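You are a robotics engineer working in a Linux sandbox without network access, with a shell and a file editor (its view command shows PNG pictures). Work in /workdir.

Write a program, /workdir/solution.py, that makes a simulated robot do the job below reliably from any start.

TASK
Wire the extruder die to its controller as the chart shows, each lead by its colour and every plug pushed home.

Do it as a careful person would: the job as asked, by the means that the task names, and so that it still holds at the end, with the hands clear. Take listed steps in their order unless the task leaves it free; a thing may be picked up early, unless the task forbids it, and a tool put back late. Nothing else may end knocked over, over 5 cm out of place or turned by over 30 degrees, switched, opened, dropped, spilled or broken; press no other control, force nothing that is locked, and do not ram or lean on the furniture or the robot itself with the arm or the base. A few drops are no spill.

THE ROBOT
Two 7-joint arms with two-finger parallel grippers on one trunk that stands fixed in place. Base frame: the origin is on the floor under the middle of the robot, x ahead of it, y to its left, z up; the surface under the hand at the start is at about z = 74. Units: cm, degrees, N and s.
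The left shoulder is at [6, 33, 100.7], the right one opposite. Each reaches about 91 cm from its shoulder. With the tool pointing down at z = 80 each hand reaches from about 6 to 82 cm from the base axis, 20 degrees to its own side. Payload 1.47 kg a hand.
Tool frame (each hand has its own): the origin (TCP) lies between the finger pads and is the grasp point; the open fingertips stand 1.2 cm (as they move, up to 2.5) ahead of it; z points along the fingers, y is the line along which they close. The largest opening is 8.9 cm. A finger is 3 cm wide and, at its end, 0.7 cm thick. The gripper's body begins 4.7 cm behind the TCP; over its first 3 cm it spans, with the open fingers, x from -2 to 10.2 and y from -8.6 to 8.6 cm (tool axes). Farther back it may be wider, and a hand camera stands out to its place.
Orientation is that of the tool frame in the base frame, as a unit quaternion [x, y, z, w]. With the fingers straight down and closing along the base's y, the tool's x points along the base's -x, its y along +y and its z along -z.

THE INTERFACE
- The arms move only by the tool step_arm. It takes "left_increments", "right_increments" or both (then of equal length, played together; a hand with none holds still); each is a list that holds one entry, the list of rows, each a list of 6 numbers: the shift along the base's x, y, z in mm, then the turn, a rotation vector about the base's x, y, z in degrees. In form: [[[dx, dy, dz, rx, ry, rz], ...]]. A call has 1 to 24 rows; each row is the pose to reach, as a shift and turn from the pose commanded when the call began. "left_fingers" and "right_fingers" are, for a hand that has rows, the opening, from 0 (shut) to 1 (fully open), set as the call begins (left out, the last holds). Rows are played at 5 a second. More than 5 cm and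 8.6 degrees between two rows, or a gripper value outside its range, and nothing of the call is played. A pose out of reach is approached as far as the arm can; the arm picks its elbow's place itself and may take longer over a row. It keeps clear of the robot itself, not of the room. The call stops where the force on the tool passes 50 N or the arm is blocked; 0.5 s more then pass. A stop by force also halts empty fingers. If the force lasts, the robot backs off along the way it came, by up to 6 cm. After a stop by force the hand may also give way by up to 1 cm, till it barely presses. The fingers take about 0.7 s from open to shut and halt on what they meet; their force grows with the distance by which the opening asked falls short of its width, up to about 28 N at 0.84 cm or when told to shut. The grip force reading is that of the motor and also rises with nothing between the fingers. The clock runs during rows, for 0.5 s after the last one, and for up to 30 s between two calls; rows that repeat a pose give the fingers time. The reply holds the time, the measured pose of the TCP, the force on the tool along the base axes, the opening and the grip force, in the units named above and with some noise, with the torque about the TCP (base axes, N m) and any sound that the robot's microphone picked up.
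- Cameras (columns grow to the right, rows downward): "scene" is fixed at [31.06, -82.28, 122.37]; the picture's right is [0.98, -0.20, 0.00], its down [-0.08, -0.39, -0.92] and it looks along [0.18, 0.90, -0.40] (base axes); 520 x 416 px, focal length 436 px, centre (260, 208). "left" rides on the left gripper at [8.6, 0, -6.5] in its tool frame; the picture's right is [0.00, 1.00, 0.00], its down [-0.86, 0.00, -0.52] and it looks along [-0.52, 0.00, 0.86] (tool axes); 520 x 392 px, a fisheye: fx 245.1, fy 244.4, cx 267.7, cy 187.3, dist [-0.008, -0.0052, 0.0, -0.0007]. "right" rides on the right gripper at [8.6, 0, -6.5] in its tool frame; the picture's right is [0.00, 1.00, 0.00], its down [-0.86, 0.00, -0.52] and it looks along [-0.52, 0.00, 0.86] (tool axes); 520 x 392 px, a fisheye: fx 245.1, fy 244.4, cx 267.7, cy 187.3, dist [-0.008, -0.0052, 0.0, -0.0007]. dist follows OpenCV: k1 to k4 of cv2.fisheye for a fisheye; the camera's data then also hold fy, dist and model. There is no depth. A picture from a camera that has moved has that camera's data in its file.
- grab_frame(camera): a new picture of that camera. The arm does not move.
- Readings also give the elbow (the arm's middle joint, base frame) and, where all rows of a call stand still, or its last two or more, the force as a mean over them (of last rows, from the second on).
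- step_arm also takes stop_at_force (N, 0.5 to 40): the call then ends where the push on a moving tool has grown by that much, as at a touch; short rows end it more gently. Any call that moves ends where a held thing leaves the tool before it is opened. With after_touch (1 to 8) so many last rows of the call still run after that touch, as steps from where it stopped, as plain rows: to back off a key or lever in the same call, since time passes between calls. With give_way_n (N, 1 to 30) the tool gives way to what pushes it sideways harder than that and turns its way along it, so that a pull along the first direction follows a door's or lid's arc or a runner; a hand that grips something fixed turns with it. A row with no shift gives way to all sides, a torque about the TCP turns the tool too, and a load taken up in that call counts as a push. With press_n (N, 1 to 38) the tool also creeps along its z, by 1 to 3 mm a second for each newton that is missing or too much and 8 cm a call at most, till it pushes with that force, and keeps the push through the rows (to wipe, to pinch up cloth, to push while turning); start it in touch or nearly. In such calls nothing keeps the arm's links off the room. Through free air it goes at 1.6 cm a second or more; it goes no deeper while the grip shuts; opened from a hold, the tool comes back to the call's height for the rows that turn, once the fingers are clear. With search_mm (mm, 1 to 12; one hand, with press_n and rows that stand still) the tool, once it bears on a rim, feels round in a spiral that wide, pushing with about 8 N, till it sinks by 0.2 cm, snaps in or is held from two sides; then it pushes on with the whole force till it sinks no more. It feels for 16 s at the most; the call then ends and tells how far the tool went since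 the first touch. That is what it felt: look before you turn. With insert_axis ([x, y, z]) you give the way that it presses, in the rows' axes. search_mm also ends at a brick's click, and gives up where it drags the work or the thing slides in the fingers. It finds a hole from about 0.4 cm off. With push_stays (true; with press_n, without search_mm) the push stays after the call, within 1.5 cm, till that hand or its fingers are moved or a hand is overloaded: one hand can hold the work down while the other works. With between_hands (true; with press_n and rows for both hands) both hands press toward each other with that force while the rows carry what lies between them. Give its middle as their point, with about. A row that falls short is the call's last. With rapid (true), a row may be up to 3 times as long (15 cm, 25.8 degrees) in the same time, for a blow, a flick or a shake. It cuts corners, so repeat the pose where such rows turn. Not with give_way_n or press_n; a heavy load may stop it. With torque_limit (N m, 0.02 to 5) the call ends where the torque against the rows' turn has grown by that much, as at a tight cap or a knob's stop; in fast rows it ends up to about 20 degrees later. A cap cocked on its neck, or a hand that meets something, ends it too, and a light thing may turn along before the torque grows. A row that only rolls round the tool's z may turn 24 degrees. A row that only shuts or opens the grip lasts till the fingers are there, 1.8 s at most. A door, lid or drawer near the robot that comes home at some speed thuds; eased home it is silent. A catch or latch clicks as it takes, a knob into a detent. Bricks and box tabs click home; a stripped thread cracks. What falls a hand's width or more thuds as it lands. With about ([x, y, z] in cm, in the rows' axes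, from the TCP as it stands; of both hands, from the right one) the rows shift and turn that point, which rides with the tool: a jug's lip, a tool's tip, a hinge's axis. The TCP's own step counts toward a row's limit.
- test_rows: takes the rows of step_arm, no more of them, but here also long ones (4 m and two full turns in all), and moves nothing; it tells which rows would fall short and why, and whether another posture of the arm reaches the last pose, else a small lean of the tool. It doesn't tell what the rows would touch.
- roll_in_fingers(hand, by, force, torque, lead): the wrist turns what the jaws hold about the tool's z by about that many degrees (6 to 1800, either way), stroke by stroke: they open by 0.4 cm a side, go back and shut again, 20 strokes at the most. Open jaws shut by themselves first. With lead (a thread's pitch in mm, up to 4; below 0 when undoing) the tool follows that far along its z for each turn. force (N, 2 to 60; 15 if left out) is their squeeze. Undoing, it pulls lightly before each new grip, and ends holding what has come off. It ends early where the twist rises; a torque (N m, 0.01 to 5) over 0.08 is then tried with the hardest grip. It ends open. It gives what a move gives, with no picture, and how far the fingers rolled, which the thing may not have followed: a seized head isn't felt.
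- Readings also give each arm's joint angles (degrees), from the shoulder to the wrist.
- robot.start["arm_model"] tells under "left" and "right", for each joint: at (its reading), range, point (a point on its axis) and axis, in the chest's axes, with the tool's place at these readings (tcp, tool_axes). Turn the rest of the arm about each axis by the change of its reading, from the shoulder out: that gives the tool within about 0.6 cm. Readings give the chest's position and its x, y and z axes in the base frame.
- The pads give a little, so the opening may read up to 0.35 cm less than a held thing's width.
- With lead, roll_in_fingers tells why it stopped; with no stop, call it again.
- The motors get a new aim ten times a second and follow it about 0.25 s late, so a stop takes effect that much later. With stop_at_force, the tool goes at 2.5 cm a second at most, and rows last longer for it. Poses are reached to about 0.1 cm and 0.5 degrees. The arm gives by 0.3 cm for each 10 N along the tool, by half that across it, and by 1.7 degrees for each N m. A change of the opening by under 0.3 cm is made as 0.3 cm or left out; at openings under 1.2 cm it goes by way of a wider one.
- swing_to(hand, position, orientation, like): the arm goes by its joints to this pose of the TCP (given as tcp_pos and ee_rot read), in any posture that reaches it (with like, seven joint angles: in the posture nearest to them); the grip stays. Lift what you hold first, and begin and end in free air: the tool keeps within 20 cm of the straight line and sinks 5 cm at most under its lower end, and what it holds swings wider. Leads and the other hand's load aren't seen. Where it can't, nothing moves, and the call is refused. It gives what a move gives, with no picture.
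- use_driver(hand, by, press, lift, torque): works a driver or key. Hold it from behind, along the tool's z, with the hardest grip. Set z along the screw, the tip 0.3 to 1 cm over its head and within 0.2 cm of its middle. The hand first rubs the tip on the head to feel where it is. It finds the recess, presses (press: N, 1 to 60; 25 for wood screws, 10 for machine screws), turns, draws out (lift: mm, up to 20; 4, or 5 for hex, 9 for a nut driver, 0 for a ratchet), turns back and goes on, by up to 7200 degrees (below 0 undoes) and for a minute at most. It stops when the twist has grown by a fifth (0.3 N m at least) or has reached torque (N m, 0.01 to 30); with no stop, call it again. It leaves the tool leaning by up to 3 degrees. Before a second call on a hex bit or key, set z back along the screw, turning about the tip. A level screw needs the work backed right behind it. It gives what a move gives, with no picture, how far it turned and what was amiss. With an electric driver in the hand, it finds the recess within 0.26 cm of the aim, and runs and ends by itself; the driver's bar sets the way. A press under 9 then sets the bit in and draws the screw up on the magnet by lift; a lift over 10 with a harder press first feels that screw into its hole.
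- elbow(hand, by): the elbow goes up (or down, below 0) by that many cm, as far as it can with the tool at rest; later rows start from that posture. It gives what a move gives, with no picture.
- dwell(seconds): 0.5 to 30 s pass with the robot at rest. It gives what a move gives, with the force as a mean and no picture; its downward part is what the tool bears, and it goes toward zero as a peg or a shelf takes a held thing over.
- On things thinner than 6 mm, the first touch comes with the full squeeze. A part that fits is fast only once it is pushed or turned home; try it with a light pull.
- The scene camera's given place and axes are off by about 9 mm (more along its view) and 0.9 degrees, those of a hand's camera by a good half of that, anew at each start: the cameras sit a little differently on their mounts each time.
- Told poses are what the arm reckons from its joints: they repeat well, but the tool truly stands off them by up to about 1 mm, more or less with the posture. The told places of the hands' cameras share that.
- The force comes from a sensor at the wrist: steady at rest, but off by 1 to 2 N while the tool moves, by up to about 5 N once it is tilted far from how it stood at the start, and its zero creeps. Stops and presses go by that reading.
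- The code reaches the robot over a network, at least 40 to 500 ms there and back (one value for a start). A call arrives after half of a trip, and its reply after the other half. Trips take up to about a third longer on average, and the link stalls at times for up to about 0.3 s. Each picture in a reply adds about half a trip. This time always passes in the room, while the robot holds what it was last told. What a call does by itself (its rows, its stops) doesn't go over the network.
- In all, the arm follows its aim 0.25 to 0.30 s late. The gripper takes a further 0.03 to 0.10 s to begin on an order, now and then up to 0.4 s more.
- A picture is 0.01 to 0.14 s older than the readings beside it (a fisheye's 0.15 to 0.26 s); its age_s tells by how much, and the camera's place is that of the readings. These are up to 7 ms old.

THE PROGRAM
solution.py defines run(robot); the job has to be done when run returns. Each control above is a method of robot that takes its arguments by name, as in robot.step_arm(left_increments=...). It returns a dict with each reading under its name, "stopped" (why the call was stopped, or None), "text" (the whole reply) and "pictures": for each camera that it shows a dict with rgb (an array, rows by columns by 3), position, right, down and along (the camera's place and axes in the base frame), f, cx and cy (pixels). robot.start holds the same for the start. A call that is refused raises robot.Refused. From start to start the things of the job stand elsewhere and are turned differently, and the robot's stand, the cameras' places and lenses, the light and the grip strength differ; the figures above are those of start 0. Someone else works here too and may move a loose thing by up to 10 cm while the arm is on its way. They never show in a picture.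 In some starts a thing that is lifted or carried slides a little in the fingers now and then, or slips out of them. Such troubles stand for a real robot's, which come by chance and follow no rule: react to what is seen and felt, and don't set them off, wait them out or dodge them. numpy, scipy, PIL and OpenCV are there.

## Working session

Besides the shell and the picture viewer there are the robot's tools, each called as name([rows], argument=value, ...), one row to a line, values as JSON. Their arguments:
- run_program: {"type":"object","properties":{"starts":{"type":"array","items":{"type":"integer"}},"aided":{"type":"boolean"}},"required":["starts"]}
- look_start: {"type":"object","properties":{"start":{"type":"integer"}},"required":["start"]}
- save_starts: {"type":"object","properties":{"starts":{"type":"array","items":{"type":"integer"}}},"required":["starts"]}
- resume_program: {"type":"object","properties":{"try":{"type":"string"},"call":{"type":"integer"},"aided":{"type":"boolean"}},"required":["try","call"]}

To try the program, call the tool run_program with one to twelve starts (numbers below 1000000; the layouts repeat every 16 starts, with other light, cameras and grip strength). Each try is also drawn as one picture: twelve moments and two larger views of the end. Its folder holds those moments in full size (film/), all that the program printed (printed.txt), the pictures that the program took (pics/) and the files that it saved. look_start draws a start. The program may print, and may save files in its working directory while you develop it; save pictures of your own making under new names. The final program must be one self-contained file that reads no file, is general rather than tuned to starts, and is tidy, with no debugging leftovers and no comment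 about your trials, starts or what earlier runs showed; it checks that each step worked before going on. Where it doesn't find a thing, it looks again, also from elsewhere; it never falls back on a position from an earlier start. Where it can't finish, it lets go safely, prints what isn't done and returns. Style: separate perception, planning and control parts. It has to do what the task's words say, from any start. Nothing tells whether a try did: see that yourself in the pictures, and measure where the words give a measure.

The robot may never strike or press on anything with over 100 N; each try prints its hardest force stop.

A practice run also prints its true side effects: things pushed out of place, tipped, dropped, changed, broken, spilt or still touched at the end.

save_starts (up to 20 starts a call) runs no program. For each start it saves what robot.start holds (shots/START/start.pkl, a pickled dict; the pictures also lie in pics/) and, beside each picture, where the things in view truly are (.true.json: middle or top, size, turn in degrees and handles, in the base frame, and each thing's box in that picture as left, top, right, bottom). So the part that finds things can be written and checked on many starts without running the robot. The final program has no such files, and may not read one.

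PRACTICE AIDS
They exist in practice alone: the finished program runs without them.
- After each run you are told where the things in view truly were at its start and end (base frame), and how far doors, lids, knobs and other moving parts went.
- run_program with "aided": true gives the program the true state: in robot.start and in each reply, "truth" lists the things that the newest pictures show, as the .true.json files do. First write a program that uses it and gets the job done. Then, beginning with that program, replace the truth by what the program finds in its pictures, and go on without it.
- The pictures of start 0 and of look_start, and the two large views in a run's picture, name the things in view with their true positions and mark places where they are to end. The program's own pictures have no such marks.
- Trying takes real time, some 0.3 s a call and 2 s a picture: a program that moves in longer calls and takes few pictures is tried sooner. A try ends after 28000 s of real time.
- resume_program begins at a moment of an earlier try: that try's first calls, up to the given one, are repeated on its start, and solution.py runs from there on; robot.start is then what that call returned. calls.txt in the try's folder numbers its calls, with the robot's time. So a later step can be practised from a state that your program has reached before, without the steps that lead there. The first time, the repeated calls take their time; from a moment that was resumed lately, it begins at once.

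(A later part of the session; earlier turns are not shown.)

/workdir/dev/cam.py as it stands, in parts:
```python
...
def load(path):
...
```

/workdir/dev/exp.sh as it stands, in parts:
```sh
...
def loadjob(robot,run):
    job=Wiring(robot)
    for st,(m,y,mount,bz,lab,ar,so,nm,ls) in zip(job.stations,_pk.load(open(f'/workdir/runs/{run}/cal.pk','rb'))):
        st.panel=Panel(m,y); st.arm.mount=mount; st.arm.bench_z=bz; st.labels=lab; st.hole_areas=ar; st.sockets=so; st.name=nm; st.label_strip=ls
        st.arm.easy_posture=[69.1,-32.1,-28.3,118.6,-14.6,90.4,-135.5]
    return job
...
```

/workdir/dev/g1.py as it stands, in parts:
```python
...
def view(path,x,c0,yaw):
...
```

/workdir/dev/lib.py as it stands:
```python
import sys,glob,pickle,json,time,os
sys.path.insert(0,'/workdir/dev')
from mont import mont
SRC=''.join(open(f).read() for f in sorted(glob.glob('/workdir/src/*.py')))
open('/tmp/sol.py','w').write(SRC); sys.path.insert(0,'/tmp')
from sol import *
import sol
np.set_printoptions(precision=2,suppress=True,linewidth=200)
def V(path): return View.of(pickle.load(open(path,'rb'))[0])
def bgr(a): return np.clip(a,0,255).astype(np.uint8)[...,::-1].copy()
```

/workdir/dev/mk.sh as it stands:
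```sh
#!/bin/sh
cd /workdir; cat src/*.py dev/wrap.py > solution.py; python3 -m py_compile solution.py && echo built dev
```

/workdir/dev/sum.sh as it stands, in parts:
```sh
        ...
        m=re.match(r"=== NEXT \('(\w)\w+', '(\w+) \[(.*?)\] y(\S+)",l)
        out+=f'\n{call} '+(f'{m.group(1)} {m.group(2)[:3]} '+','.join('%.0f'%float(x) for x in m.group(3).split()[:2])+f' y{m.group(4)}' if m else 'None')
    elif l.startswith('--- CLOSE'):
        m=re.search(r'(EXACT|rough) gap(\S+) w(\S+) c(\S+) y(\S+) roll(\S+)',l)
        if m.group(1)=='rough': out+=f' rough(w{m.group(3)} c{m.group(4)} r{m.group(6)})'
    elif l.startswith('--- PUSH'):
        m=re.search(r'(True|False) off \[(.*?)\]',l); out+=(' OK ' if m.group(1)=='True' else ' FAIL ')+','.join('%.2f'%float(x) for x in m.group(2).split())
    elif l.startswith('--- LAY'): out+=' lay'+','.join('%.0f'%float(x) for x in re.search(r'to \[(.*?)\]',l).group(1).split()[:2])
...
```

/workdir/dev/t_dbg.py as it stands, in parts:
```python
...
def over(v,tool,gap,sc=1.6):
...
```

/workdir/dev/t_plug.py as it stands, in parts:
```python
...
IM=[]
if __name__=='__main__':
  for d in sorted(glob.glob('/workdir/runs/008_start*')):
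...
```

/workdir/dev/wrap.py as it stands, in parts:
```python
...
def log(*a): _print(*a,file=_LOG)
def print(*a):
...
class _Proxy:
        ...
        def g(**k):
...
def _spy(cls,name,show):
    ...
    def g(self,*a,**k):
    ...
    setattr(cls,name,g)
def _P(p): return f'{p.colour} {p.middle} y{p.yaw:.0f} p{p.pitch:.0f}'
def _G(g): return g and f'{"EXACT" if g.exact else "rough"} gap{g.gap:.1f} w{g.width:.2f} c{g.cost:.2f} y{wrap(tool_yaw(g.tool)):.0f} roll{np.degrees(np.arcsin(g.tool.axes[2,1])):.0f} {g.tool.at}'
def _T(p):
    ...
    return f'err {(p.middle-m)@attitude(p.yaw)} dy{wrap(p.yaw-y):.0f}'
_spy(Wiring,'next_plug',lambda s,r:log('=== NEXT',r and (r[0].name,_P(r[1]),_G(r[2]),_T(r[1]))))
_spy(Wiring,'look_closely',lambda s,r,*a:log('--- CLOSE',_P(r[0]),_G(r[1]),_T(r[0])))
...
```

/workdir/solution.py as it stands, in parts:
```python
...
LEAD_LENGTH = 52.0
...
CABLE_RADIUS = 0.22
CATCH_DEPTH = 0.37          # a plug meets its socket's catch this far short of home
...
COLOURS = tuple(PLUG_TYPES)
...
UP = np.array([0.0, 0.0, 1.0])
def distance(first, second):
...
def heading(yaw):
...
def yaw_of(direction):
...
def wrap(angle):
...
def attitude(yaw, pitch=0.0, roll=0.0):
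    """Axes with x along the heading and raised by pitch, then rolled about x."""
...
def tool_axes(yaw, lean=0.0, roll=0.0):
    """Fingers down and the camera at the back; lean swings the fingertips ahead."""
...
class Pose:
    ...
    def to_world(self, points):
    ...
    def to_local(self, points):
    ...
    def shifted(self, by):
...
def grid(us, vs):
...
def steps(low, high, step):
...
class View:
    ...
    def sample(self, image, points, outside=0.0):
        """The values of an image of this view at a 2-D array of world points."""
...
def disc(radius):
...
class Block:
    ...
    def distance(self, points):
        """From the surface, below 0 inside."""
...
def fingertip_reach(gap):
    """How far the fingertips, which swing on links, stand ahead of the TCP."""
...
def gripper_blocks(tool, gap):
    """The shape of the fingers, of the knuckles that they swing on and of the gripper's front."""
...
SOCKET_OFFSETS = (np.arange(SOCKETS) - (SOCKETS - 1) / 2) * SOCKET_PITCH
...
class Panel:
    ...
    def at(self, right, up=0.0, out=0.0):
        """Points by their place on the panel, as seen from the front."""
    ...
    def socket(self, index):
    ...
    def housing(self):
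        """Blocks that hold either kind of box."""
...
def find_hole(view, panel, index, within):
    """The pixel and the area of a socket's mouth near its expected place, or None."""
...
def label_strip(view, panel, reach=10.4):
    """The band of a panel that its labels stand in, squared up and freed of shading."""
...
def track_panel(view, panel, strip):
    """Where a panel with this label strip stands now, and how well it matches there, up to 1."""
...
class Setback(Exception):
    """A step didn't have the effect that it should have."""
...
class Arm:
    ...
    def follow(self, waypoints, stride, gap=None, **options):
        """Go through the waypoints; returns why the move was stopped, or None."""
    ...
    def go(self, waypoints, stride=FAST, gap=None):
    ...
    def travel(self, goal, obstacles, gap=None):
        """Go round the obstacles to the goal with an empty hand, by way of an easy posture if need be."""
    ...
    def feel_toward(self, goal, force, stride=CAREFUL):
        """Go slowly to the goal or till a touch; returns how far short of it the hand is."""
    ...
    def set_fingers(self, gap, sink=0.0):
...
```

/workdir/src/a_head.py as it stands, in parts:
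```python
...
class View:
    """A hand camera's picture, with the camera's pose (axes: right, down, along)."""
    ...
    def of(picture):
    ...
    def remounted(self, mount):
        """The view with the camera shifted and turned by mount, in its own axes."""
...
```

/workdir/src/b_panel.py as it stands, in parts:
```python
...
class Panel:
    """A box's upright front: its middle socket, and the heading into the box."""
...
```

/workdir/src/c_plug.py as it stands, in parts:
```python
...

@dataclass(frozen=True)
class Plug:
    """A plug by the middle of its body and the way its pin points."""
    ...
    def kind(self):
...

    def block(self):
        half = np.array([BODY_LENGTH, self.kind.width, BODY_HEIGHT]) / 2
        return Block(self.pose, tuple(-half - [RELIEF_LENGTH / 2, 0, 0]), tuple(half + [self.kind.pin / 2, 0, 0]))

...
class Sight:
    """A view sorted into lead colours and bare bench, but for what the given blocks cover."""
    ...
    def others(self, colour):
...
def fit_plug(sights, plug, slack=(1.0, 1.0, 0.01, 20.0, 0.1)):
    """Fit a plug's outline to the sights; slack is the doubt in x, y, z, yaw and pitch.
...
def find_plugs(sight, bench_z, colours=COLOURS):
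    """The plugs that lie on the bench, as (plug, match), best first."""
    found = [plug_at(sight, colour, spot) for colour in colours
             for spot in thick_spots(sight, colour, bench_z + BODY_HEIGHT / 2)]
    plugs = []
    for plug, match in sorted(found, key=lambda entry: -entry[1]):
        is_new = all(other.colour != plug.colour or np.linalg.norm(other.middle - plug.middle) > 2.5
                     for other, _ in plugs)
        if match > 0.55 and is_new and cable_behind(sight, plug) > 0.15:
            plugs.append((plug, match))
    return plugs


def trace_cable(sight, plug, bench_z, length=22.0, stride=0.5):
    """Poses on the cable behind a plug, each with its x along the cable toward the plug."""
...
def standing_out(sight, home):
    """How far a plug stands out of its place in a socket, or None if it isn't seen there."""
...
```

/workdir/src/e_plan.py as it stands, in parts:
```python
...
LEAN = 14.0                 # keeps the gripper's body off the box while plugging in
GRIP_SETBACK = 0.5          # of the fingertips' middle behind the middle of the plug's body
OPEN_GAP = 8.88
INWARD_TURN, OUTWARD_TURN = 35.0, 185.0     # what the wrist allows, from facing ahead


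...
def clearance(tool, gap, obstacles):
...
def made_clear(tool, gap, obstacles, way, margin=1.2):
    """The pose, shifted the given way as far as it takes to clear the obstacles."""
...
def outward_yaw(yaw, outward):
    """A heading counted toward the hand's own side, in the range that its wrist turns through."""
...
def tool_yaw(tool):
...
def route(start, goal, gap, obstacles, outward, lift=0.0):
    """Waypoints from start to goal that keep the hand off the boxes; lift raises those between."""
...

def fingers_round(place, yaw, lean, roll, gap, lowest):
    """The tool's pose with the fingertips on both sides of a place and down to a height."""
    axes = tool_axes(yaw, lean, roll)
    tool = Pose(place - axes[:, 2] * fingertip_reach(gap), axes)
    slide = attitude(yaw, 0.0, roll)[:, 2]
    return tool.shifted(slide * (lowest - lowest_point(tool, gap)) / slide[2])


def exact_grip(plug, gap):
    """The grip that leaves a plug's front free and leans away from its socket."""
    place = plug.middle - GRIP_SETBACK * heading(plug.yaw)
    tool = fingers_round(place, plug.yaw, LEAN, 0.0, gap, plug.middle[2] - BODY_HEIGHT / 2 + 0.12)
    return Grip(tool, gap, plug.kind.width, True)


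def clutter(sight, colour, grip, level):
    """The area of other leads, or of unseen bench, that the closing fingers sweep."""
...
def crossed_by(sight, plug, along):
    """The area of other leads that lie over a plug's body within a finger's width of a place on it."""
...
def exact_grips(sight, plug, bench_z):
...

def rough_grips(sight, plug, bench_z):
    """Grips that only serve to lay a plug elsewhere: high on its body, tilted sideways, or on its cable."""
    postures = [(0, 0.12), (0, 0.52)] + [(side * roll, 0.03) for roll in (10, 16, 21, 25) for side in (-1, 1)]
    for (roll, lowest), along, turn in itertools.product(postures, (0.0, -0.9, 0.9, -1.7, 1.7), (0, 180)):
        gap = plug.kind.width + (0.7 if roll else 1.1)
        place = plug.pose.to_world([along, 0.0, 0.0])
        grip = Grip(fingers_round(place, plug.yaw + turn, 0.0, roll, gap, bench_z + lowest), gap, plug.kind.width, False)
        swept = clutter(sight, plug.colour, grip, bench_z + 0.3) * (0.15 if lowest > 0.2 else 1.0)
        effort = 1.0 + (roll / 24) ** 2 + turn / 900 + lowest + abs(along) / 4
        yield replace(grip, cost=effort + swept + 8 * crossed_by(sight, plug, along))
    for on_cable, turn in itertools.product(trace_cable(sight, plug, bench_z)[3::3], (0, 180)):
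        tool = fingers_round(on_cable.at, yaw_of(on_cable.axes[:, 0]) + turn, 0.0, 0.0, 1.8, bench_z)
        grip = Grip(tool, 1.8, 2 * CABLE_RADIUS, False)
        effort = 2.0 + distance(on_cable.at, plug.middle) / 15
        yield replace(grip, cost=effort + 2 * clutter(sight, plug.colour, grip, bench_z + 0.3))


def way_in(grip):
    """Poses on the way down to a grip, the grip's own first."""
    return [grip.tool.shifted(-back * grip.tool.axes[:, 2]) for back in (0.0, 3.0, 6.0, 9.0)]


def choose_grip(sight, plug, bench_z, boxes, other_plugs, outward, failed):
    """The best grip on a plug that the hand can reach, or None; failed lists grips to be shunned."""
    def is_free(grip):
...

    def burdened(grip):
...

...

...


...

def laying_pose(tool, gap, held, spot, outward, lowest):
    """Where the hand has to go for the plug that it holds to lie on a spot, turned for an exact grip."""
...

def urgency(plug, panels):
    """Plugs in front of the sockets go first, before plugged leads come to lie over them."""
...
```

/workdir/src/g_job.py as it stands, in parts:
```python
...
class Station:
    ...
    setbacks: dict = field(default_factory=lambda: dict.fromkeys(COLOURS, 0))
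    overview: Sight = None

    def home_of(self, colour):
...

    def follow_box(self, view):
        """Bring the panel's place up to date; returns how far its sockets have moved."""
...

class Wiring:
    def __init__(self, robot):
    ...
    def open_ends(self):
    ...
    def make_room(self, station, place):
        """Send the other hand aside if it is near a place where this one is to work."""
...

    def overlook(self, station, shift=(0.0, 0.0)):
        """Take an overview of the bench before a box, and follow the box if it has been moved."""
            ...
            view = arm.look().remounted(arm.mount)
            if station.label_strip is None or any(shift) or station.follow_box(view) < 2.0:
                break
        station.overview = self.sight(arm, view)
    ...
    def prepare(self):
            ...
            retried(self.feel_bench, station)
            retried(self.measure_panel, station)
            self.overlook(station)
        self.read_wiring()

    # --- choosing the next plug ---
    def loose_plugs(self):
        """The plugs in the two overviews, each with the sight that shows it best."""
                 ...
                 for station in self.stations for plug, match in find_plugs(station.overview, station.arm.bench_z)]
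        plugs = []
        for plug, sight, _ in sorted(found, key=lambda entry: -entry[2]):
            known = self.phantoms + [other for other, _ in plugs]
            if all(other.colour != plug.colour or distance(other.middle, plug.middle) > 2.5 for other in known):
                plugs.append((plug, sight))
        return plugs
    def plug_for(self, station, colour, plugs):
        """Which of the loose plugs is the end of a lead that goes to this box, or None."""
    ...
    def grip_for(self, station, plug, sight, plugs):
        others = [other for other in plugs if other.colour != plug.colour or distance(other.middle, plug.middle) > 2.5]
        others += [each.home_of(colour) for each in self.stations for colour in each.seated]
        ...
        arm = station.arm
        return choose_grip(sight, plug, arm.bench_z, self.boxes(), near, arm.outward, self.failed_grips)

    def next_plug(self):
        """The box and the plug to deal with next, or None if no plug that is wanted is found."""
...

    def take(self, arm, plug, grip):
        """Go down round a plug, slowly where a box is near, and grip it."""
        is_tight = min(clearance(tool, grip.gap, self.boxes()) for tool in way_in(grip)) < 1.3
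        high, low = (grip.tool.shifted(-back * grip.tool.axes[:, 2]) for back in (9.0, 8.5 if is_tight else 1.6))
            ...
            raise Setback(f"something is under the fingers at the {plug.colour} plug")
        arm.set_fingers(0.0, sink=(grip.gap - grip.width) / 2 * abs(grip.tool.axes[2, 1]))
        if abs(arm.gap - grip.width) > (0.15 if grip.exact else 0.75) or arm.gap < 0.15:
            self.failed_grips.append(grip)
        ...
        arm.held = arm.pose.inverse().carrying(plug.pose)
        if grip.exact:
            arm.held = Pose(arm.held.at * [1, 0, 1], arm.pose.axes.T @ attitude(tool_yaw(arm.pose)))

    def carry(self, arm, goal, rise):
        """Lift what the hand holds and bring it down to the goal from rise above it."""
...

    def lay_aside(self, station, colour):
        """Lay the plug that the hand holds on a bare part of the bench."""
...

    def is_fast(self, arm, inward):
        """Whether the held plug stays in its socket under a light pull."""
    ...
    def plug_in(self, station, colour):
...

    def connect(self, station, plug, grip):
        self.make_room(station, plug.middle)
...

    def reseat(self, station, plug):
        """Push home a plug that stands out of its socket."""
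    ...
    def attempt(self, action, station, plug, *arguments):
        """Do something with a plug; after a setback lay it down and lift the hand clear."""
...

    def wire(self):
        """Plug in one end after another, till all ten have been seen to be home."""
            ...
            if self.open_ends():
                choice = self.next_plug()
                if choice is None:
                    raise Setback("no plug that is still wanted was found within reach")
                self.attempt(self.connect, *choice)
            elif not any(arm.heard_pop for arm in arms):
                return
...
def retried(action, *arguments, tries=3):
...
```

View /tmp/m.png

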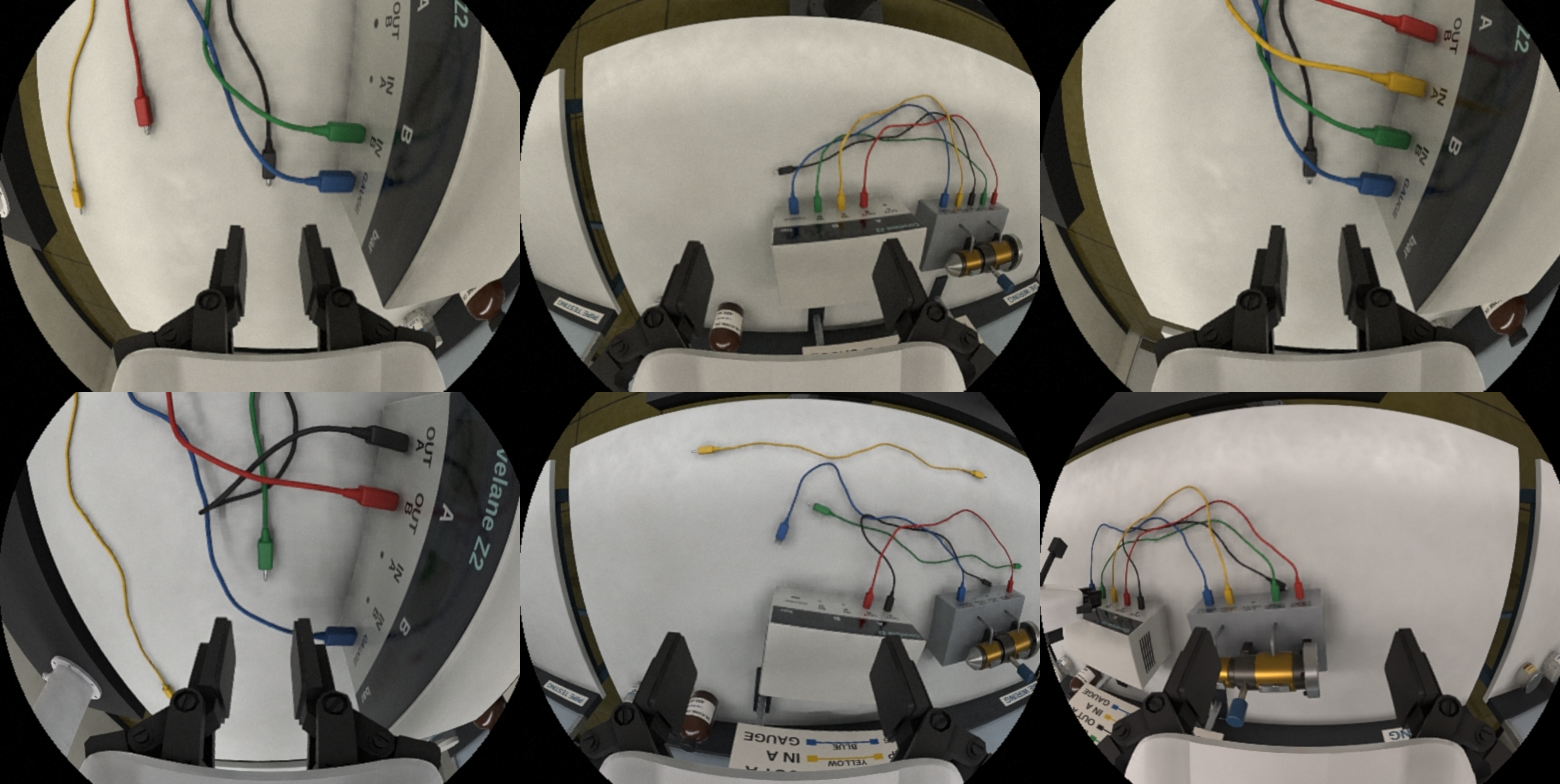

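```bash
cd /workdir
python3 - <<'EOF'
p='src/e_plan.py'; s=open(p).read()
i=s.index('@dataclass(frozen=True)\nclass Grip'); j=s.index('def fingers_round')
s=s[:i]+'''def looking_down(place, yaw, height):
    """A pose with the hand's camera at a height straight above a place."""
    axes = tool_axes(yaw, -20.0)
    return Pose(place + height * UP - axes @ CAMERA_IN_HAND, axes)


@dataclass(frozen=True)
class Grip:
    """A way to get hold of a lead.

    Only from an "exact" one can the plug be plugged in. The others serve to move it: by its
    "body", by its "cable", or with the shut fingers as a "hook" behind the cable.
    """
    kind: str
    tool: Pose
    gap: float              # of the fingers on the way in
    width: float            # of what they take
    cost: float = 0.0

    @property
    def place(self):
        return self.tool.to_world([0.0, 0.0, fingertip_reach(self.gap)])


'''+s[j:]
s=s.replace('return Grip(tool, gap, plug.kind.width, True)','return Grip("exact", tool, gap, plug.kind.width)')
s=s.replace('''OPEN_GAP = 8.88
''','''OPEN_GAP = 8.88
CAMERA_IN_HAND = np.array([8.6, 0.0, -6.5])
''')
i=s.index('def rough_grips'); j=s.index('def way_in')
s=s[:i]+'''def body_grips(sight, plug, bench_z):
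    """Upright grips on a plug's body, ones above the cables beside it, and ones tilted away from a box."""
    postures = ((0, 0.12), (0, 0.52), (-10, 0.05), (10, 0.05), (-16, 0.05), (16, 0.05))
    for (roll, lowest), along, turn in itertools.product(postures, (0.0, -0.9, 0.9, -1.7, 1.7), (0, 180)):
        gap = plug.kind.width + (0.7 if roll else 1.1)
        tool = fingers_round(plug.pose.to_world([along, 0.0, 0.0]), plug.yaw + turn, 0.0, roll, gap, bench_z + lowest)
        grip = Grip("body", tool, gap, plug.kind.width)
        swept = clutter(sight, plug.colour, grip, bench_z + 0.3) * (0.15 if lowest > 0.2 else 0.7)
        effort = 1.0 + (roll / 24) ** 2 + turn / 900 + lowest + abs(along) / 4
        yield replace(grip, cost=effort + swept + 4 * crossed_by(sight, plug, along))


def cable_grips(sight, plug, bench_z, panel):
    """Grips on the cable behind a plug, and hooks between it and a panel that it lies too near to."""
    is_near = min(block.distance(plug.middle) for block in panel.housing()) < 6.0
    for on_cable in trace_cable(sight, plug, bench_z)[1::2]:
        back = distance(on_cable.at, plug.middle)
        grips = [Grip("cable", fingers_round(on_cable.at, yaw_of(on_cable.axes[:, 0]) + turn, 0.0, 0.0, 1.8, bench_z),
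                      1.8, 2 * CABLE_RADIUS, 2.0 + back / 10) for turn in (0, 180) if back > 4.0]
        if is_near:
            tool = fingers_round(on_cable.at + 1.9 * panel.inward, panel.yaw, LEAN, 0.0, 0.0, bench_z + 0.05)
            grips.append(Grip("hook", tool, 0.0, 0.0, 2.0 + back / 10))
        for grip in grips:
            yield replace(grip, cost=grip.cost + clutter(sight, plug.colour, grip, bench_z + 0.3))


'''+s[j:]
i=s.index('def choose_grip'); j=s.index('def laying_pose')
s=s[:i]+'''def choose_grip(sight, plug, bench_z, panels, other_plugs, outward, failed):
    """The best grip on a plug that the hand can reach, or None; failed lists grips to be shunned."""
    boxes = [block for panel in panels for block in panel.housing()]

    def is_free(grip):
        yaw = outward_yaw(tool_yaw(grip.tool), outward)
        return (-INWARD_TURN <= yaw <= (150.0 if grip.kind == "exact" else OUTWARD_TURN)
                and all(clearance(tool, grip.gap, boxes) > 0.3 for tool in way_in(grip))
                and clearance(grip.tool, grip.gap, [other.block() for other in other_plugs]) > 0.1)

    def burdened(grip):
        repeats = sum(old.kind == grip.kind and distance(old.place, grip.place) < 0.8 for old in failed)
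        return replace(grip, cost=grip.cost + 1.5 * repeats)

    def best_of(*grips):
        return next(filter(is_free, sorted(map(burdened, grips), key=lambda grip: grip.cost)), None)

    exact = list(exact_grips(sight, plug, bench_z))
    best = best_of(*exact)
    if best is None or best.cost > 1.0:
        nearest = min(panels, key=lambda panel: distance(panel.middle, plug.middle))
        best = best_of(*exact, *body_grips(sight, plug, bench_z), *cable_grips(sight, plug, bench_z, nearest))
    return best


def under_arch(panel, socket, outward, points):
    """How far points lie inside the part of the bench that a lead from this socket arches over."""
    local = Pose(panel.socket(socket), attitude(panel.yaw)).to_local(points)
    out, inboard = -local[..., 0], -local[..., 1] * outward
    return np.min([inboard + 4.5, 30.0 - inboard, 14.0 + np.clip(inboard, 0.0, 9.0) - out], axis=0)


def clear_spot(sight, bench_z, near, boxes, own_colour=None, drawback=None):
    """A place with bare bench round it and close to near; drawback rates places further."""
    cell = 0.25
    x, y = grid(near[0] + steps(-28, 28, cell), near[1] + steps(-28, 28, cell))
    points = np.stack([x, y, np.full_like(x, bench_z)], axis=-1)
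    taken = np.maximum(sight.others(own_colour), 1 - sight.bench)
    free = sight.view.sample(cv2.dilate(taken, disc(1)), points, 1.0) < 0.3
    room = cv2.distanceTransform(free.astype(np.uint8), cv2.DIST_L2, 5) * cell
    off_boxes = np.min([block.distance(points) for block in boxes], axis=0)
    merit = np.minimum(room, 3.6) - 0.07 * distance(points, near) - np.maximum(0.0, 9.0 - off_boxes)
    if drawback:
        merit -= drawback(points)
    return points.reshape(-1, 3)[merit.argmax()]


'''+s[j:]
i=s.index('def urgency')
s=s[:i].rstrip('\n')+'\n\n\n'
open(p,'w').write(s)

p='src/g_job.py'; s=open(p).read()
i=s.index('    def follow_box'); j=s.index('class Wiring')
s=s[:i]+'''    def arch(self, colour, points):
        return under_arch(self.panel, self.sockets[colour], self.arm.outward, points)

    def follow_box(self, view, tolerance):
        """Bring the panel's place up to date; returns how far its sockets have moved."""
        panel, likeness = track_panel(view, self.panel, self.label_strip)
        moved = distance(panel.at(SOCKET_OFFSETS), self.panel.at(SOCKET_OFFSETS)).max()
        if likeness < 0.7 or moved < tolerance:
            return 0.0
        self.panel = panel
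        return moved


@dataclass(eq=False)
class Choice:
    """A plug that is wanted at a box, with the way to get hold of it."""
    station: Station
    plug: Plug
    grip: Grip
    makes_way: bool = False     # it is only to be moved from where other leads will lie


'''+s[j:]
s=s.replace('''    def overlook(self, station, shift=(0.0, 0.0)):''','''    def overlook(self, station, shift=(0.0, 0.0), tolerance=0.3):''')
s=s.replace("station.follow_box(view) < 2.0","station.follow_box(view, tolerance) < 2.0")
s=s.replace('''            retried(self.measure_panel, station)
            self.overlook(station)
''','''            retried(self.measure_panel, station)
            self.overlook(station, tolerance=1.0)
            station.label_strip = label_strip(station.overview.view, station.panel)
''')
s=s.replace('''        plugs = []
        for plug, sight, _ in sorted(found, key=lambda entry: -entry[2]):
            known = self.phantoms + [other for other, _ in plugs]
            if all(other.colour != plug.colour or distance(other.middle, plug.middle) > 2.5 for other in known):
''','''        farthest = max(station.panel.middle[0] for station in self.stations) + 12.0
        plugs = []
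        for plug, sight, _ in sorted(found, key=lambda entry: -entry[2]):
            known = self.phantoms + [other for other, _ in plugs]
            if plug.middle[0] < farthest and not any(plug.is_same(other) for other in known):
''')
s=s.replace("others = [other for other in plugs if other.colour != plug.colour or distance(other.middle, plug.middle) > 2.5]","others = [other for other in plugs if not plug.is_same(other)]")
s=s.replace("return choose_grip(sight, plug, arm.bench_z, self.boxes(), near, arm.outward, self.failed_grips)","""panels = [each.panel for each in self.stations]
        return choose_grip(sight, plug, arm.bench_z, panels, near, arm.outward, self.failed_grips)""")
i=s.index('    def next_plug'); j=s.index('    def take(self')
s=s[:i]+'''    def wanted_plugs(self):
        """The loose plugs that are still wanted, looked for from elsewhere too if none can be gripped."""
        for shift in ((0, 0), (-12, 4), (8, 14), (0, -14), (-4, 24)):
            for station in self.stations:
                self.overlook(station, shift)
            plugs = self.loose_plugs()
            ends = [(station, self.plug_for(station, colour, plugs)) for station, colour in self.open_ends()]
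            wanted = [Choice(station, end[0], self.grip_for(station, *end, [plug for plug, _ in plugs]))
                      for station, end in ends if end]
            if any(choice.grip for choice in wanted):
                return wanted
        raise Setback("no plug that is still wanted was found within reach")

    def next_choice(self):
        """The plug to deal with next: first those that plugged leads would come to lie over."""
        def exposure(choice):
            return max(station.arch(colour, choice.plug.middle) for station in self.stations for colour in COLOURS)

        def urgency(choice):
            station, colour = choice.station, choice.plug.colour
            return exposure(choice) + 4.0 * (colour in self.other(station).seated) - 5.0 * max(0, station.setbacks[colour] - 1)

        def buried_by(choice):
            return [other for other in wanted if other.plug.colour != choice.plug.colour
                    and choice.station.arch(choice.plug.colour, other.plug.middle) > 0]

        wanted = self.wanted_plugs()
        ranked = sorted((choice for choice in wanted if choice.grip), key=urgency, reverse=True)
        first = ranked[0]
        for choice in [first] + [choice for choice in ranked if exposure(choice) > 0]:
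            if choice.grip.kind != "exact" or not buried_by(choice):
                return choice
        for other in sorted(buried_by(first), key=exposure):
            if other.grip and other.station.moves[other.plug.colour] < 3:
                return replace(other, makes_way=True)
        return min(ranked, key=lambda choice: len(buried_by(choice)))

    # --- handling a plug ---

    def look_closely(self, station, plug, grip):
        """Look straight down on a plug, following it if it has moved; returns it and a grip on it."""
        arm = station.arm
        for _ in range(3):
            yaw = grip.kind == "hook" and 90.0 * arm.outward or tool_yaw(grip.tool)
            pose = looking_down((plug.middle + grip.place) / 2, yaw, 19.5 + 0.6 * distance(plug.middle, grip.place))
            arm.travel(made_clear(pose, 2.9, self.boxes(), -station.panel.inward), self.boxes(), 2.9)
            sight = self.sight(arm)
            plugs = [other for other, _ in find_plugs(sight, arm.bench_z)]
            same = [other for other in plugs if other.colour == plug.colour and distance(other.middle, plug.middle) < 15]
            refitted, match = fit_plug([sight], plug)
            if not same and match < 0.5:
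                self.phantoms.append(plug)
                raise Setback(f"the {plug.colour} plug isn't where it was seen")
            expected, plug = plug, min(same, key=lambda other: distance(other.middle, plug.middle), default=refitted)
            grip = self.grip_for(station, plug, sight, plugs)
            if grip is None:
                raise Setback(f"there is no room to grip the {plug.colour} plug")
            if distance(plug.middle, expected.middle) < 3.0:
                break
        return plug, grip

    def descend(self, arm, plug, grip):
        """Go down to a grip, slowly where a box is near."""
        is_tight = min(clearance(tool, grip.gap, self.boxes()) for tool in way_in(grip)) < 1.3
        high, low = (grip.tool.shifted(-back * grip.tool.axes[:, 2]) for back in (9.0, 8.5 if is_tight else 1.6))
        arm.go([*route(arm.pose, high, arm.gap, self.boxes(), arm.outward), low], 2.5, grip.gap)
        if arm.feel_toward(grip.tool, 4.0, 0.5 if is_tight else 0.3) > 0.3:
            self.failed_grips.append(grip)
            raise Setback(f"something is under the fingers at the {plug.colour} plug")

    def hook_away(self, arm, plug, grip):
        """Draw a lead away from a box with the shut fingers."""
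        self.descend(arm, plug, grip)
        self.failed_grips.append(grip)
        away = -heading(tool_yaw(grip.tool))
        arm.feel_toward(grip.tool.shifted((4.0 + distance(grip.place, plug.middle) / 4) * away), 6.0, 0.5)
        arm.go([arm.pose.shifted(-0.5 * away), arm.pose.shifted(9.0 * UP)], 1.5)

'''+s[j:]
i=s.index('    def take(self'); j=s.index('        arm.set_fingers(0.0, sink')
s=s[:i]+'''    def take(self, arm, plug, grip):
        self.descend(arm, plug, grip)
'''+s[j:]
s=s.replace("(0.15 if grip.exact else 0.75)",'(0.15 if grip.kind == "exact" else 0.75)').replace('''        if grip.exact:
            arm.held''','''        if grip.kind == "exact":
            arm.held''')
i=s.index('    def lay_aside'); j=s.index('    def is_fast')
s=s[:i]+'''    def lay_aside(self, station, colour, makes_way=False):
        """Lay the plug that the hand holds on a bare part of the bench that no plugged lead arches over."""
        arm, other = station.arm, self.other(station)
        arches = [(each, name) for each in self.stations for name in (COLOURS if makes_way else each.seated)
                  if name != colour]

        def drawback(points):
            buried = np.max([each.arch(name, points) + 2.0 for each, name in arches] + [0.0 * points[..., 0]], axis=0)
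            taut = distance(points, other.home_of(colour).middle) - (LEAD_LENGTH - 8.0)
            return 0.5 * np.sqrt(buried) + np.maximum(0.0, taut) * (colour in other.seated)

        station.moves[colour] += 1
        spot = clear_spot(station.overview, arm.bench_z, arm.pose.to_world(arm.held.at), self.boxes(), colour, drawback)
        down = laying_pose(arm.pose, arm.gap, arm.held, spot, arm.outward, arm.bench_z + 0.1)
        down = made_clear(down, arm.gap + 1.1, self.boxes(), -station.panel.inward)
        self.make_room(station, down.at)
        self.carry(arm, down.shifted(1.2 * UP), 5.5 if any(each.seated for each in self.stations) else 2.5)
        arm.feel_toward(down, 3.0)
        self.let_go(arm)

    def let_go(self, arm):
        arm.set_fingers(max(arm.gap, min(arm.gap + 1.0, 2.9)))
        arm.held = None
        arm.follow([arm.pose.shifted(-9.0 * arm.pose.axes[:, 2])], 1.5)

'''+s[j:]
i=s.index('    def connect'); j=s.index('    def reseat')
s=s[:i]+'''    def deal_with(self, station, plug, grip, makes_way):
        """Plug a plug in or, where that can't be done yet, move it."""
        self.make_room(station, plug.middle)
        plug, grip = self.look_closely(station, plug, grip)
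        if grip.kind == "hook":
            self.hook_away(station.arm, plug, grip)
            return
        self.take(station.arm, plug, grip)
        if grip.kind == "exact" and not makes_way:
            self.plug_in(station, plug.colour)
        else:
            self.lay_aside(station, plug.colour, makes_way)

'''+s[j:]
s=s.replace('''                choice = self.next_plug()
                if choice is None:
                    raise Setback("no plug that is still wanted was found within reach")
                self.attempt(self.connect, *choice)
''','''                choice = self.next_choice()
                self.attempt(self.deal_with, choice.station, choice.plug, choice.grip, choice.makes_way)
''')
s=s.replace('''    overview: Sight = None
''','''    moves: dict = field(default_factory=lambda: dict.fromkeys(COLOURS, 0))
    overview: Sight = None
''')
i=s.index('        station.follow_box(view)\n'); j=s.index('    def wire(self')
s=s[:i]+'''        station.follow_box(view, 1.0)
        sight = Sight(view, gripper_blocks(arm.pose, arm.gap))
        outs = {colour: standing_out(sight, station.home_of(colour)) for colour in sorted(station.seated)}
        usual = np.clip(np.median([out for out in outs.values() if out is not None] or [0.0]), -0.25, 0.25)
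        for colour, out in outs.items():
            if out is None or out > usual + 0.6 * CATCH_DEPTH:
                station.seated.remove(colour)
                home = station.home_of(colour)
                if find_hole(view, station.panel, station.sockets[colour], 0.3) is None:
                    self.attempt(self.reseat, station, replace(home, middle=home.pose.to_world([-(out or 0.0), 0, 0])))

'''+s[j:]
open(p,'w').write(s)

p='src/c_plug.py'; s=open(p).read()
s=s.replace('''    def block(self):
''','''    def is_same(self, other):
        return other.colour == self.colour and distance(other.middle, self.middle) < 2.5

    def block(self):
''')
s=s.replace('''        is_new = all(other.colour != plug.colour or np.linalg.norm(other.middle - plug.middle) > 2.5
                     for other, _ in plugs)
''','''        is_new = not any(plug.is_same(other) for other, _ in plugs)
''')
open(p,'w').write(s)

p='dev/wrap.py'; s=open(p).read()
s=s.replace('''{"EXACT" if g.exact else "rough"}''','{g.kind}')
s=s.replace("""_spy(Wiring,'next_plug',lambda s,r:log('=== NEXT',r and (r[0].name,_P(r[1]),_G(r[2]),_T(r[1]))))""","""_spy(Wiring,'next_choice',lambda s,r:log('=== NEXT',(r.station.name,_P(r.plug),_G(r.grip),_T(r.plug)),'MAKEWAY'*r.makes_way))""")
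open(p,'w').write(s)
p='dev/sum.sh'; s=open(p).read()
s=s.replace("(EXACT|rough) gap","(\\w+) gap").replace("""if m.group(1)=='rough': out+=f' rough(w{m.group(3)} c{m.group(4)} r{m.group(6)})'""","""if m.group(1)!='exact': out+=f' {m.group(1)}(c{m.group(4)} r{m.group(6)})'""")
s=s.replace("""if m else 'None')""","""if m else 'None')+' WAY'*('MAKEWAY' in l)""")
s=s.replace("""+','.join('%.2f'%float(x) for x in m.group(2).split())""","""+(','.join('%.2f'%float(x) for x in m.group(2).split()) if m.group(1)!='True' or max(abs(float(x)) for x in m.group(2).split())>0.2 else '')""")
open(p,'w').write(s)
EOF
dev/mk.sh; python3 -m pyflakes solution.py 2>&1 | head
```

```text
built dev
python3.13: No module named pyflakes
```

```bash
cd /workdir/dev && cat > off.py <<'EOF'
from lib import *
class Dummy:
    start=pickle.load(open('/workdir/shots/0/start.pkl','rb'))
def loadjob(run):
    job=Wiring(Dummy())
    for st,(m,y,mount,bz,lab,ar,so,nm,ls) in zip(job.stations,pickle.load(open(f'/workdir/runs/{run}/cal.pk','rb'))):
        st.panel=Panel(m,y); st.arm.mount=mount; st.arm.bench_z=bz; st.labels=lab; st.hole_areas=ar; st.sockets=so; st.name=nm; st.label_strip=ls
    return job
CAM=np.array([[0,1,0],[-0.857,0,-0.515],[-0.515,0,0.857]]).T
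def view(job,run,n,gap=8.88):
    R=f'/workdir/runs/{run}/'; p,t=pickle.load(open(R+n+'.pk','rb')); p['rgb']=cv2.imread(R+n+'.png')[...,::-1]
    arm=job.stations['lr'.index(n[-1])].arm; v=View.of(p); A=v.pose.axes@CAM.T; A=Rotation.from_matrix(A).as_matrix()
    arm.pose=Pose(v.pose.at-A@CAMERA_IN_HAND,A); arm.gap=gap
    return v.remounted(arm.mount)
def P(p): return f'{p.colour} {p.middle} y{p.yaw:.0f}'
def G(g): return g and f'{g.kind} gap{g.gap:.1f} c{g.cost:.2f} y{wrap(tool_yaw(g.tool)):.0f} roll{np.degrees(np.arcsin(g.tool.axes[2,1])):.0f} {g.place}'
def overview(job,run,l,r):
    vs=[view(job,run,n) for n in (l,r)]
    for st,v in zip(job.stations,vs): st.overview=job.sight(st.arm,v)
    job.overlook=lambda *a,**k:None
if __name__=='__main__':
    job=loadjob(sys.argv[1]); overview(job,*sys.argv[1:4])
    for k,st in enumerate(job.stations): st.seated=set(sys.argv[4+k].split(','))-{''} if len(sys.argv)>4 else set()
    overview(job,*sys.argv[1:4]); t=time.time()
    for c in job.wanted_plugs(): print(c.station.name,P(c.plug),G(c.grip))
    print('%.1fs'%(time.time()-t)); c=job.next_choice(); print('->',c.station.name,P(c.plug),G(c.grip),c.makes_way)
EOF
ls ../runs/014_start54/v04*.png ../runs/014_start52/v04*.png | xargs -n1 basename | tr '\n' ' '; python3 off.py 014_start54 v044l v046r;  python3 off.py 014_start52 v045l v047r
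```

```text
v042r.png v045l.png v047r.png v049l.png v041r.png v044l.png v046r.png v048l.png die red [29.8  28.34 74.63] y99 exact gap2.6 c0.00 y99 roll0 [29.88 27.84 74.51]
die black [51.43 22.66 74.63] y75 hook gap0.0 c2.84 y5 roll0 [51.62 14.58 74.44]
die green [50.85 38.12 74.63] y84 body gap2.0 c1.45 y84 roll-10 [50.99 39.01 74.37]
die yellow [30.   19.67 74.63] y90 exact gap2.6 c0.00 y90 roll0 [30.   19.17 74.51]
die blue [45.19 35.42 74.63] y87 exact gap2.9 c0.00 y87 roll0 [45.16 34.92 74.51]
controller red [ 37.53 -22.96  74.62] y-81 exact gap2.6 c0.00 y-81 roll0 [ 37.45 -22.47  74.5 ]
controller black [ 45.67 -28.22  74.62] y-93 exact gap2.6 c0.00 y-93 roll0 [ 45.7  -27.72  74.5 ]
controller green [ 47.37 -13.81  74.62] y-93 body gap2.0 c1.56 y-93 roll10 [ 47.41 -13.81  74.36]
controller yellow [ 29.33 -32.11  74.62] y-91 exact gap2.6 c0.00 y-91 roll0 [ 29.34 -31.61  74.5 ]
controller blue [ 42.29 -16.6   74.62] y-93 exact gap2.9 c0.00 y-93 roll0 [ 42.31 -16.1   74.5 ]
2.0s
-> die black [51.43 22.66 74.63] y75 hook gap0.0 c2.84 y5 roll0 [51.62 14.58 74.44] False
die red [39.27 31.25 74.55] y98 exact gap2.6 c0.00 y98 roll0 [39.34 30.75 74.43]
die black [56.75 32.24 74.55] y95 exact gap2.6 c0.00 y95 roll0 [56.8  31.75 74.43]
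die green [55.56 19.9  74.55] y86 body gap2.4 c1.63 y86 roll0 [55.56 19.9  74.47]
die yellow [42.99 20.23 74.55] y81 exact gap2.6 c0.00 y81 roll0 [42.91 19.74 74.43]
die blue [50.2  22.39 74.55] y100 exact gap2.9 c0.00 y100 roll0 [50.28 21.89 74.43]
controller red [ 46.16 -20.19  74.62] y-82 exact gap2.6 c0.00 y-82 roll0 [ 46.09 -19.7   74.51]
controller black [ 58.02 -19.72  74.62] y-87 body gap2.0 c1.62 y-87 roll10 [ 58.07 -19.72  74.37]
controller green [ 50.74 -31.79  74.62] y-96 exact gap2.6 c0.00 y-96 roll0 [ 50.79 -31.29  74.51]
controller yellow [ 34.65 -30.94  74.62] y-100 exact gap2.6 c0.00 y-100 roll0 [ 34.74 -30.45  74.51]
controller blue [ 59.25 -28.86  74.62] y-80 body gap2.3 c1.22 y-80 roll10 [ 59.29 -28.86  74.4 ]
2.0s
-> controller black [ 58.02 -19.72  74.62] y-87 body gap2.0 c1.62 y-87 roll10 [ 58.07 -19.72  74.37] False
```

run_program(starts=[70,57,68,51])

```text
start 70: the program ran to its end; ended at 585 s after 243 calls; force stops 0; side effects: none; picture: runs/015_start70/film.png
truly, at the start (base frame, cm): yellow lead middle [29.5, -6.3, 74.2]; yellow plug middle [29.7, 20.0, 74.6], turned -1.0 degrees; yellow plug middle [29.2, -32.6, 74.6], turned 179.0 degrees; red lead middle [33.5, 2.6, 74.2]; red plug middle [29.6, 28.4, 74.6], turned 9.0 degrees; red plug middle [37.5, -23.2, 74.6], turned -171.0 degrees; blue lead middle [43.6, 9.3, 74.2]; blue plug middle [45.1, 35.3, 74.6], turned -3.0 degrees; blue plug middle [42.3, -16.7, 74.6], turned 177.0 degrees; green lead middle [48.7, 12.1, 74.4]; green plug middle [50.8, 38.3, 74.6], turned -5.0 degrees; green plug middle [47.4, -14.3, 74.6], turned 177.0 degrees; black lead middle [47.4, -2.7, 74.3]; black plug middle [51.2, 22.6, 74.6], turned -15.0 degrees; black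 plug middle [45.7, -28.5, 74.6], turned 177.0 degrees; extruder die middle [60.8, 23.3, 85.7], turned -85.0 degrees
truly, at the end (base frame, cm): yellow lead middle [41.4, 5.4, 76.3]; yellow plug middle [53.4, 18.6, 78.9], turned -85.0 degrees; yellow plug middle [54.0, -9.2, 78.9], turned -99.0 degrees; red lead middle [42.5, 11.9, 76.8]; red plug middle [52.2, 30.6, 78.9], turned -85.0 degrees; red plug middle [54.5, -5.3, 78.9], turned -99.0 degrees; blue lead middle [41.8, -0.5, 76.0]; blue plug middle [53.5, 14.6, 78.9], turned -85.0 degrees; blue plug middle [52.5, -17.1, 78.9], turned -99.0 degrees; green lead middle [44.3, 6.7, 76.0]; green plug middle [52.7, 26.6, 78.9], turned -85.0 degrees; green plug middle [53.4, -13.2, 78.9], turned -100.0 degrees; black lead middle [41.9, 11.7, 76.3]; black plug middle [52.9, 22.6, 78.9], turned -85.0 degrees; black plug middle [55.1, -1.3, 78.9], turned -99.0 degrees; heater controller middle [61.6, -10.5, 81.2], turned -99.0 degrees

start 57: the program ran to its end; ended at 631 s after 296 calls; force stops 0; side effects: none; picture: runs/015_start57/film.png
truly, at the start (base frame, cm): yellow lead middle [30.1, 14.5, 74.2]; yellow plug middle [27.0, 40.6, 74.6], turned 7.0 degrees; yellow plug middle [33.1, -11.6, 74.6], turned -173.0 degrees; red lead middle [49.8, 20.5, 74.5]; red plug middle [46.8, 45.9, 74.6], turned 1.0 degrees; red plug middle [52.5, -4.9, 74.6], turned 177.0 degrees; blue lead middle [48.2, 17.9, 74.2]; blue plug middle [54.2, 43.2, 74.6], turned -13.0 degrees; blue plug middle [42.3, -7.5, 74.6], turned 167.0 degrees; green lead middle [45.8, 8.3, 74.3]; green plug middle [45.3, 34.6, 74.6], turned 0.0 degrees; green plug middle [45.6, -18.0, 74.6], turned -180.0 degrees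; black lead middle [51.6, 8.4, 74.4]; black plug middle [51.4, 34.3, 74.8], turned 7.0 degrees; black plug middle [50.3, -17.5, 74.6], turned 179.0 degrees; extruder die middle [65.7, 21.1, 85.7], turned -87.0 degrees
truly, at the end (base frame, cm): yellow lead middle [43.9, 4.7, 76.2]; yellow plug middle [58.2, 16.8, 78.9], turned -88.0 degrees; yellow plug middle [54.6, -8.7, 78.9], turned -90.0 degrees; red lead middle [45.6, 12.7, 76.2]; red plug middle [57.4, 28.7, 78.9], turned -88.0 degrees; red plug middle [54.2, -4.7, 78.9], turned -91.0 degrees; blue lead middle [44.9, -0.5, 76.0]; blue plug middle [58.1, 12.7, 78.9], turned -87.0 degrees; blue plug middle [54.3, -16.7, 78.9], turned -90.0 degrees; green lead middle [46.0, 6.6, 76.4]; green plug middle [57.8, 24.7, 78.9], turned -87.0 degrees; green plug middle [54.4, -12.6, 78.9], turned -91.0 degrees; black lead middle [45.0, 8.2, 76.3]; black plug middle [57.6, 20.7, 78.9], turned -88.0 degrees; black plug middle [54.4, -0.7, 78.9], turned -90.0 degrees; heater controller middle [62.3, -8.7, 81.2], turned -90.0 degrees

start 68: the program ran to its end; ended at 562 s after 247 calls; force stops 0; side effects: none; picture: runs/015_start68/film.png
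truly, at the start (base frame, cm): yellow lead middle [38.7, -5.5, 74.2]; yellow plug middle [43.0, 20.5, 74.6], turned -9.0 degrees; yellow plug middle [34.4, -31.4, 74.6], turned 171.0 degrees; red lead middle [42.7, 5.4, 74.3]; red plug middle [39.2, 31.3, 74.6], turned 8.0 degrees; red plug middle [46.1, -20.4, 74.6], turned -173.0 degrees; blue lead middle [54.2, -3.3, 74.4]; blue plug middle [50.2, 22.4, 74.6], turned 10.0 degrees; blue plug middle [59.1, -29.0, 74.6], turned -170.0 degrees; green lead middle [53.1, -6.0, 74.2]; green plug middle [55.6, 20.2, 74.6], turned -5.0 degrees; green plug middle [50.6, -32.2, 74.6], turned 174.0 degrees; black lead middle [57.6, 6.2, 74.2]; black plug middle [56.7, 32.3, 74.6], turned 6.0 degrees; black plug middle [57.9, -19.9, 74.6], turned -179.0 degrees; heater controller middle [70.2, -15.0, 81.2], turned -85.0 degrees
truly, at the end (base frame, cm): yellow lead middle [50.2, -2.6, 76.1]; yellow plug middle [62.8, 9.6, 78.9], turned -90.0 degrees; yellow plug middle [62.5, -15.7, 78.9], turned -85.0 degrees; red lead middle [51.6, 4.9, 76.6]; red plug middle [62.6, 21.6, 78.9], turned -91.0 degrees; red plug middle [62.0, -11.7, 78.9], turned -86.0 degrees; blue lead middle [52.8, -6.2, 76.3]; blue plug middle [62.5, 5.6, 78.9], turned -91.0 degrees; blue plug middle [62.9, -23.7, 78.9], turned -85.0 degrees; green lead middle [52.8, -1.6, 76.1]; green plug middle [62.8, 17.6, 78.9], turned -89.0 degrees; green plug middle [62.8, -19.6, 78.9], turned -86.0 degrees; black lead middle [51.0, 4.9, 76.0]; black plug middle [62.5, 13.6, 79.0], turned -91.0 degrees; black plug middle [61.6, -7.7, 78.9], turned -85.0 degrees; heater controller middle [70.2, -15.0, 81.2], turned -85.0 degrees

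start 51: the program ran to its end; ended at 532 s after 241 calls; force stops 0; side effects: none; picture: runs/015_start51/film.png
truly, at the start (base frame, cm): yellow lead middle [33.1, -2.7, 74.2]; yellow plug middle [28.2, 23.1, 74.6], turned 11.0 degrees; yellow plug middle [37.9, -28.6, 74.6], turned -169.0 degrees; red lead middle [42.3, 9.3, 74.2]; red plug middle [42.2, 35.4, 74.6], turned 0.0 degrees; red plug middle [42.4, -16.8, 74.6], turned -180.0 degrees; blue lead middle [46.7, 0.9, 74.2]; blue plug middle [45.5, 27.0, 74.6], turned 3.0 degrees; blue plug middle [48.1, -25.1, 74.6], turned -177.0 degrees; green lead middle [51.4, 4.7, 74.3]; green plug middle [50.7, 30.8, 74.6], turned 1.0 degrees; green plug middle [52.3, -21.2, 74.6], turned -177.0 degrees; black lead middle [54.0, 13.8, 74.3]; black plug middle [54.2, 39.3, 74.6], turned -2.0 degrees; black plug middle [53.1, -11.6, 74.6], turned -178.0 degrees; extruder die middle [69.2, 25.9, 85.7], turned -104.0 degrees
truly, at the end (base frame, cm): yellow lead middle [48.0, 9.4, 76.2]; yellow plug middle [60.7, 23.8, 78.9], turned -103.0 degrees; yellow plug middle [57.5, -7.1, 78.9], turned -87.0 degrees; red lead middle [51.2, 16.8, 76.8]; red plug middle [63.4, 35.5, 78.9], turned -102.0 degrees; red plug middle [57.0, -3.1, 78.9], turned -88.0 degrees; blue lead middle [49.0, 3.1, 76.0]; blue plug middle [59.5, 20.0, 78.9], turned -104.0 degrees; blue plug middle [57.6, -15.1, 78.9], turned -88.0 degrees; green lead middle [53.8, 11.0, 77.6]; green plug middle [62.6, 31.6, 78.9], turned -103.0 degrees; green plug middle [57.6, -11.0, 78.9], turned -88.0 degrees; black lead middle [49.1, 16.0, 76.2]; black plug middle [61.5, 27.8, 78.9], turned -103.0 degrees; black plug middle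 [56.8, 0.9, 78.9], turned -87.0 degrees; heater controller middle [65.2, -6.7, 81.2], turned -87.0 degrees
```

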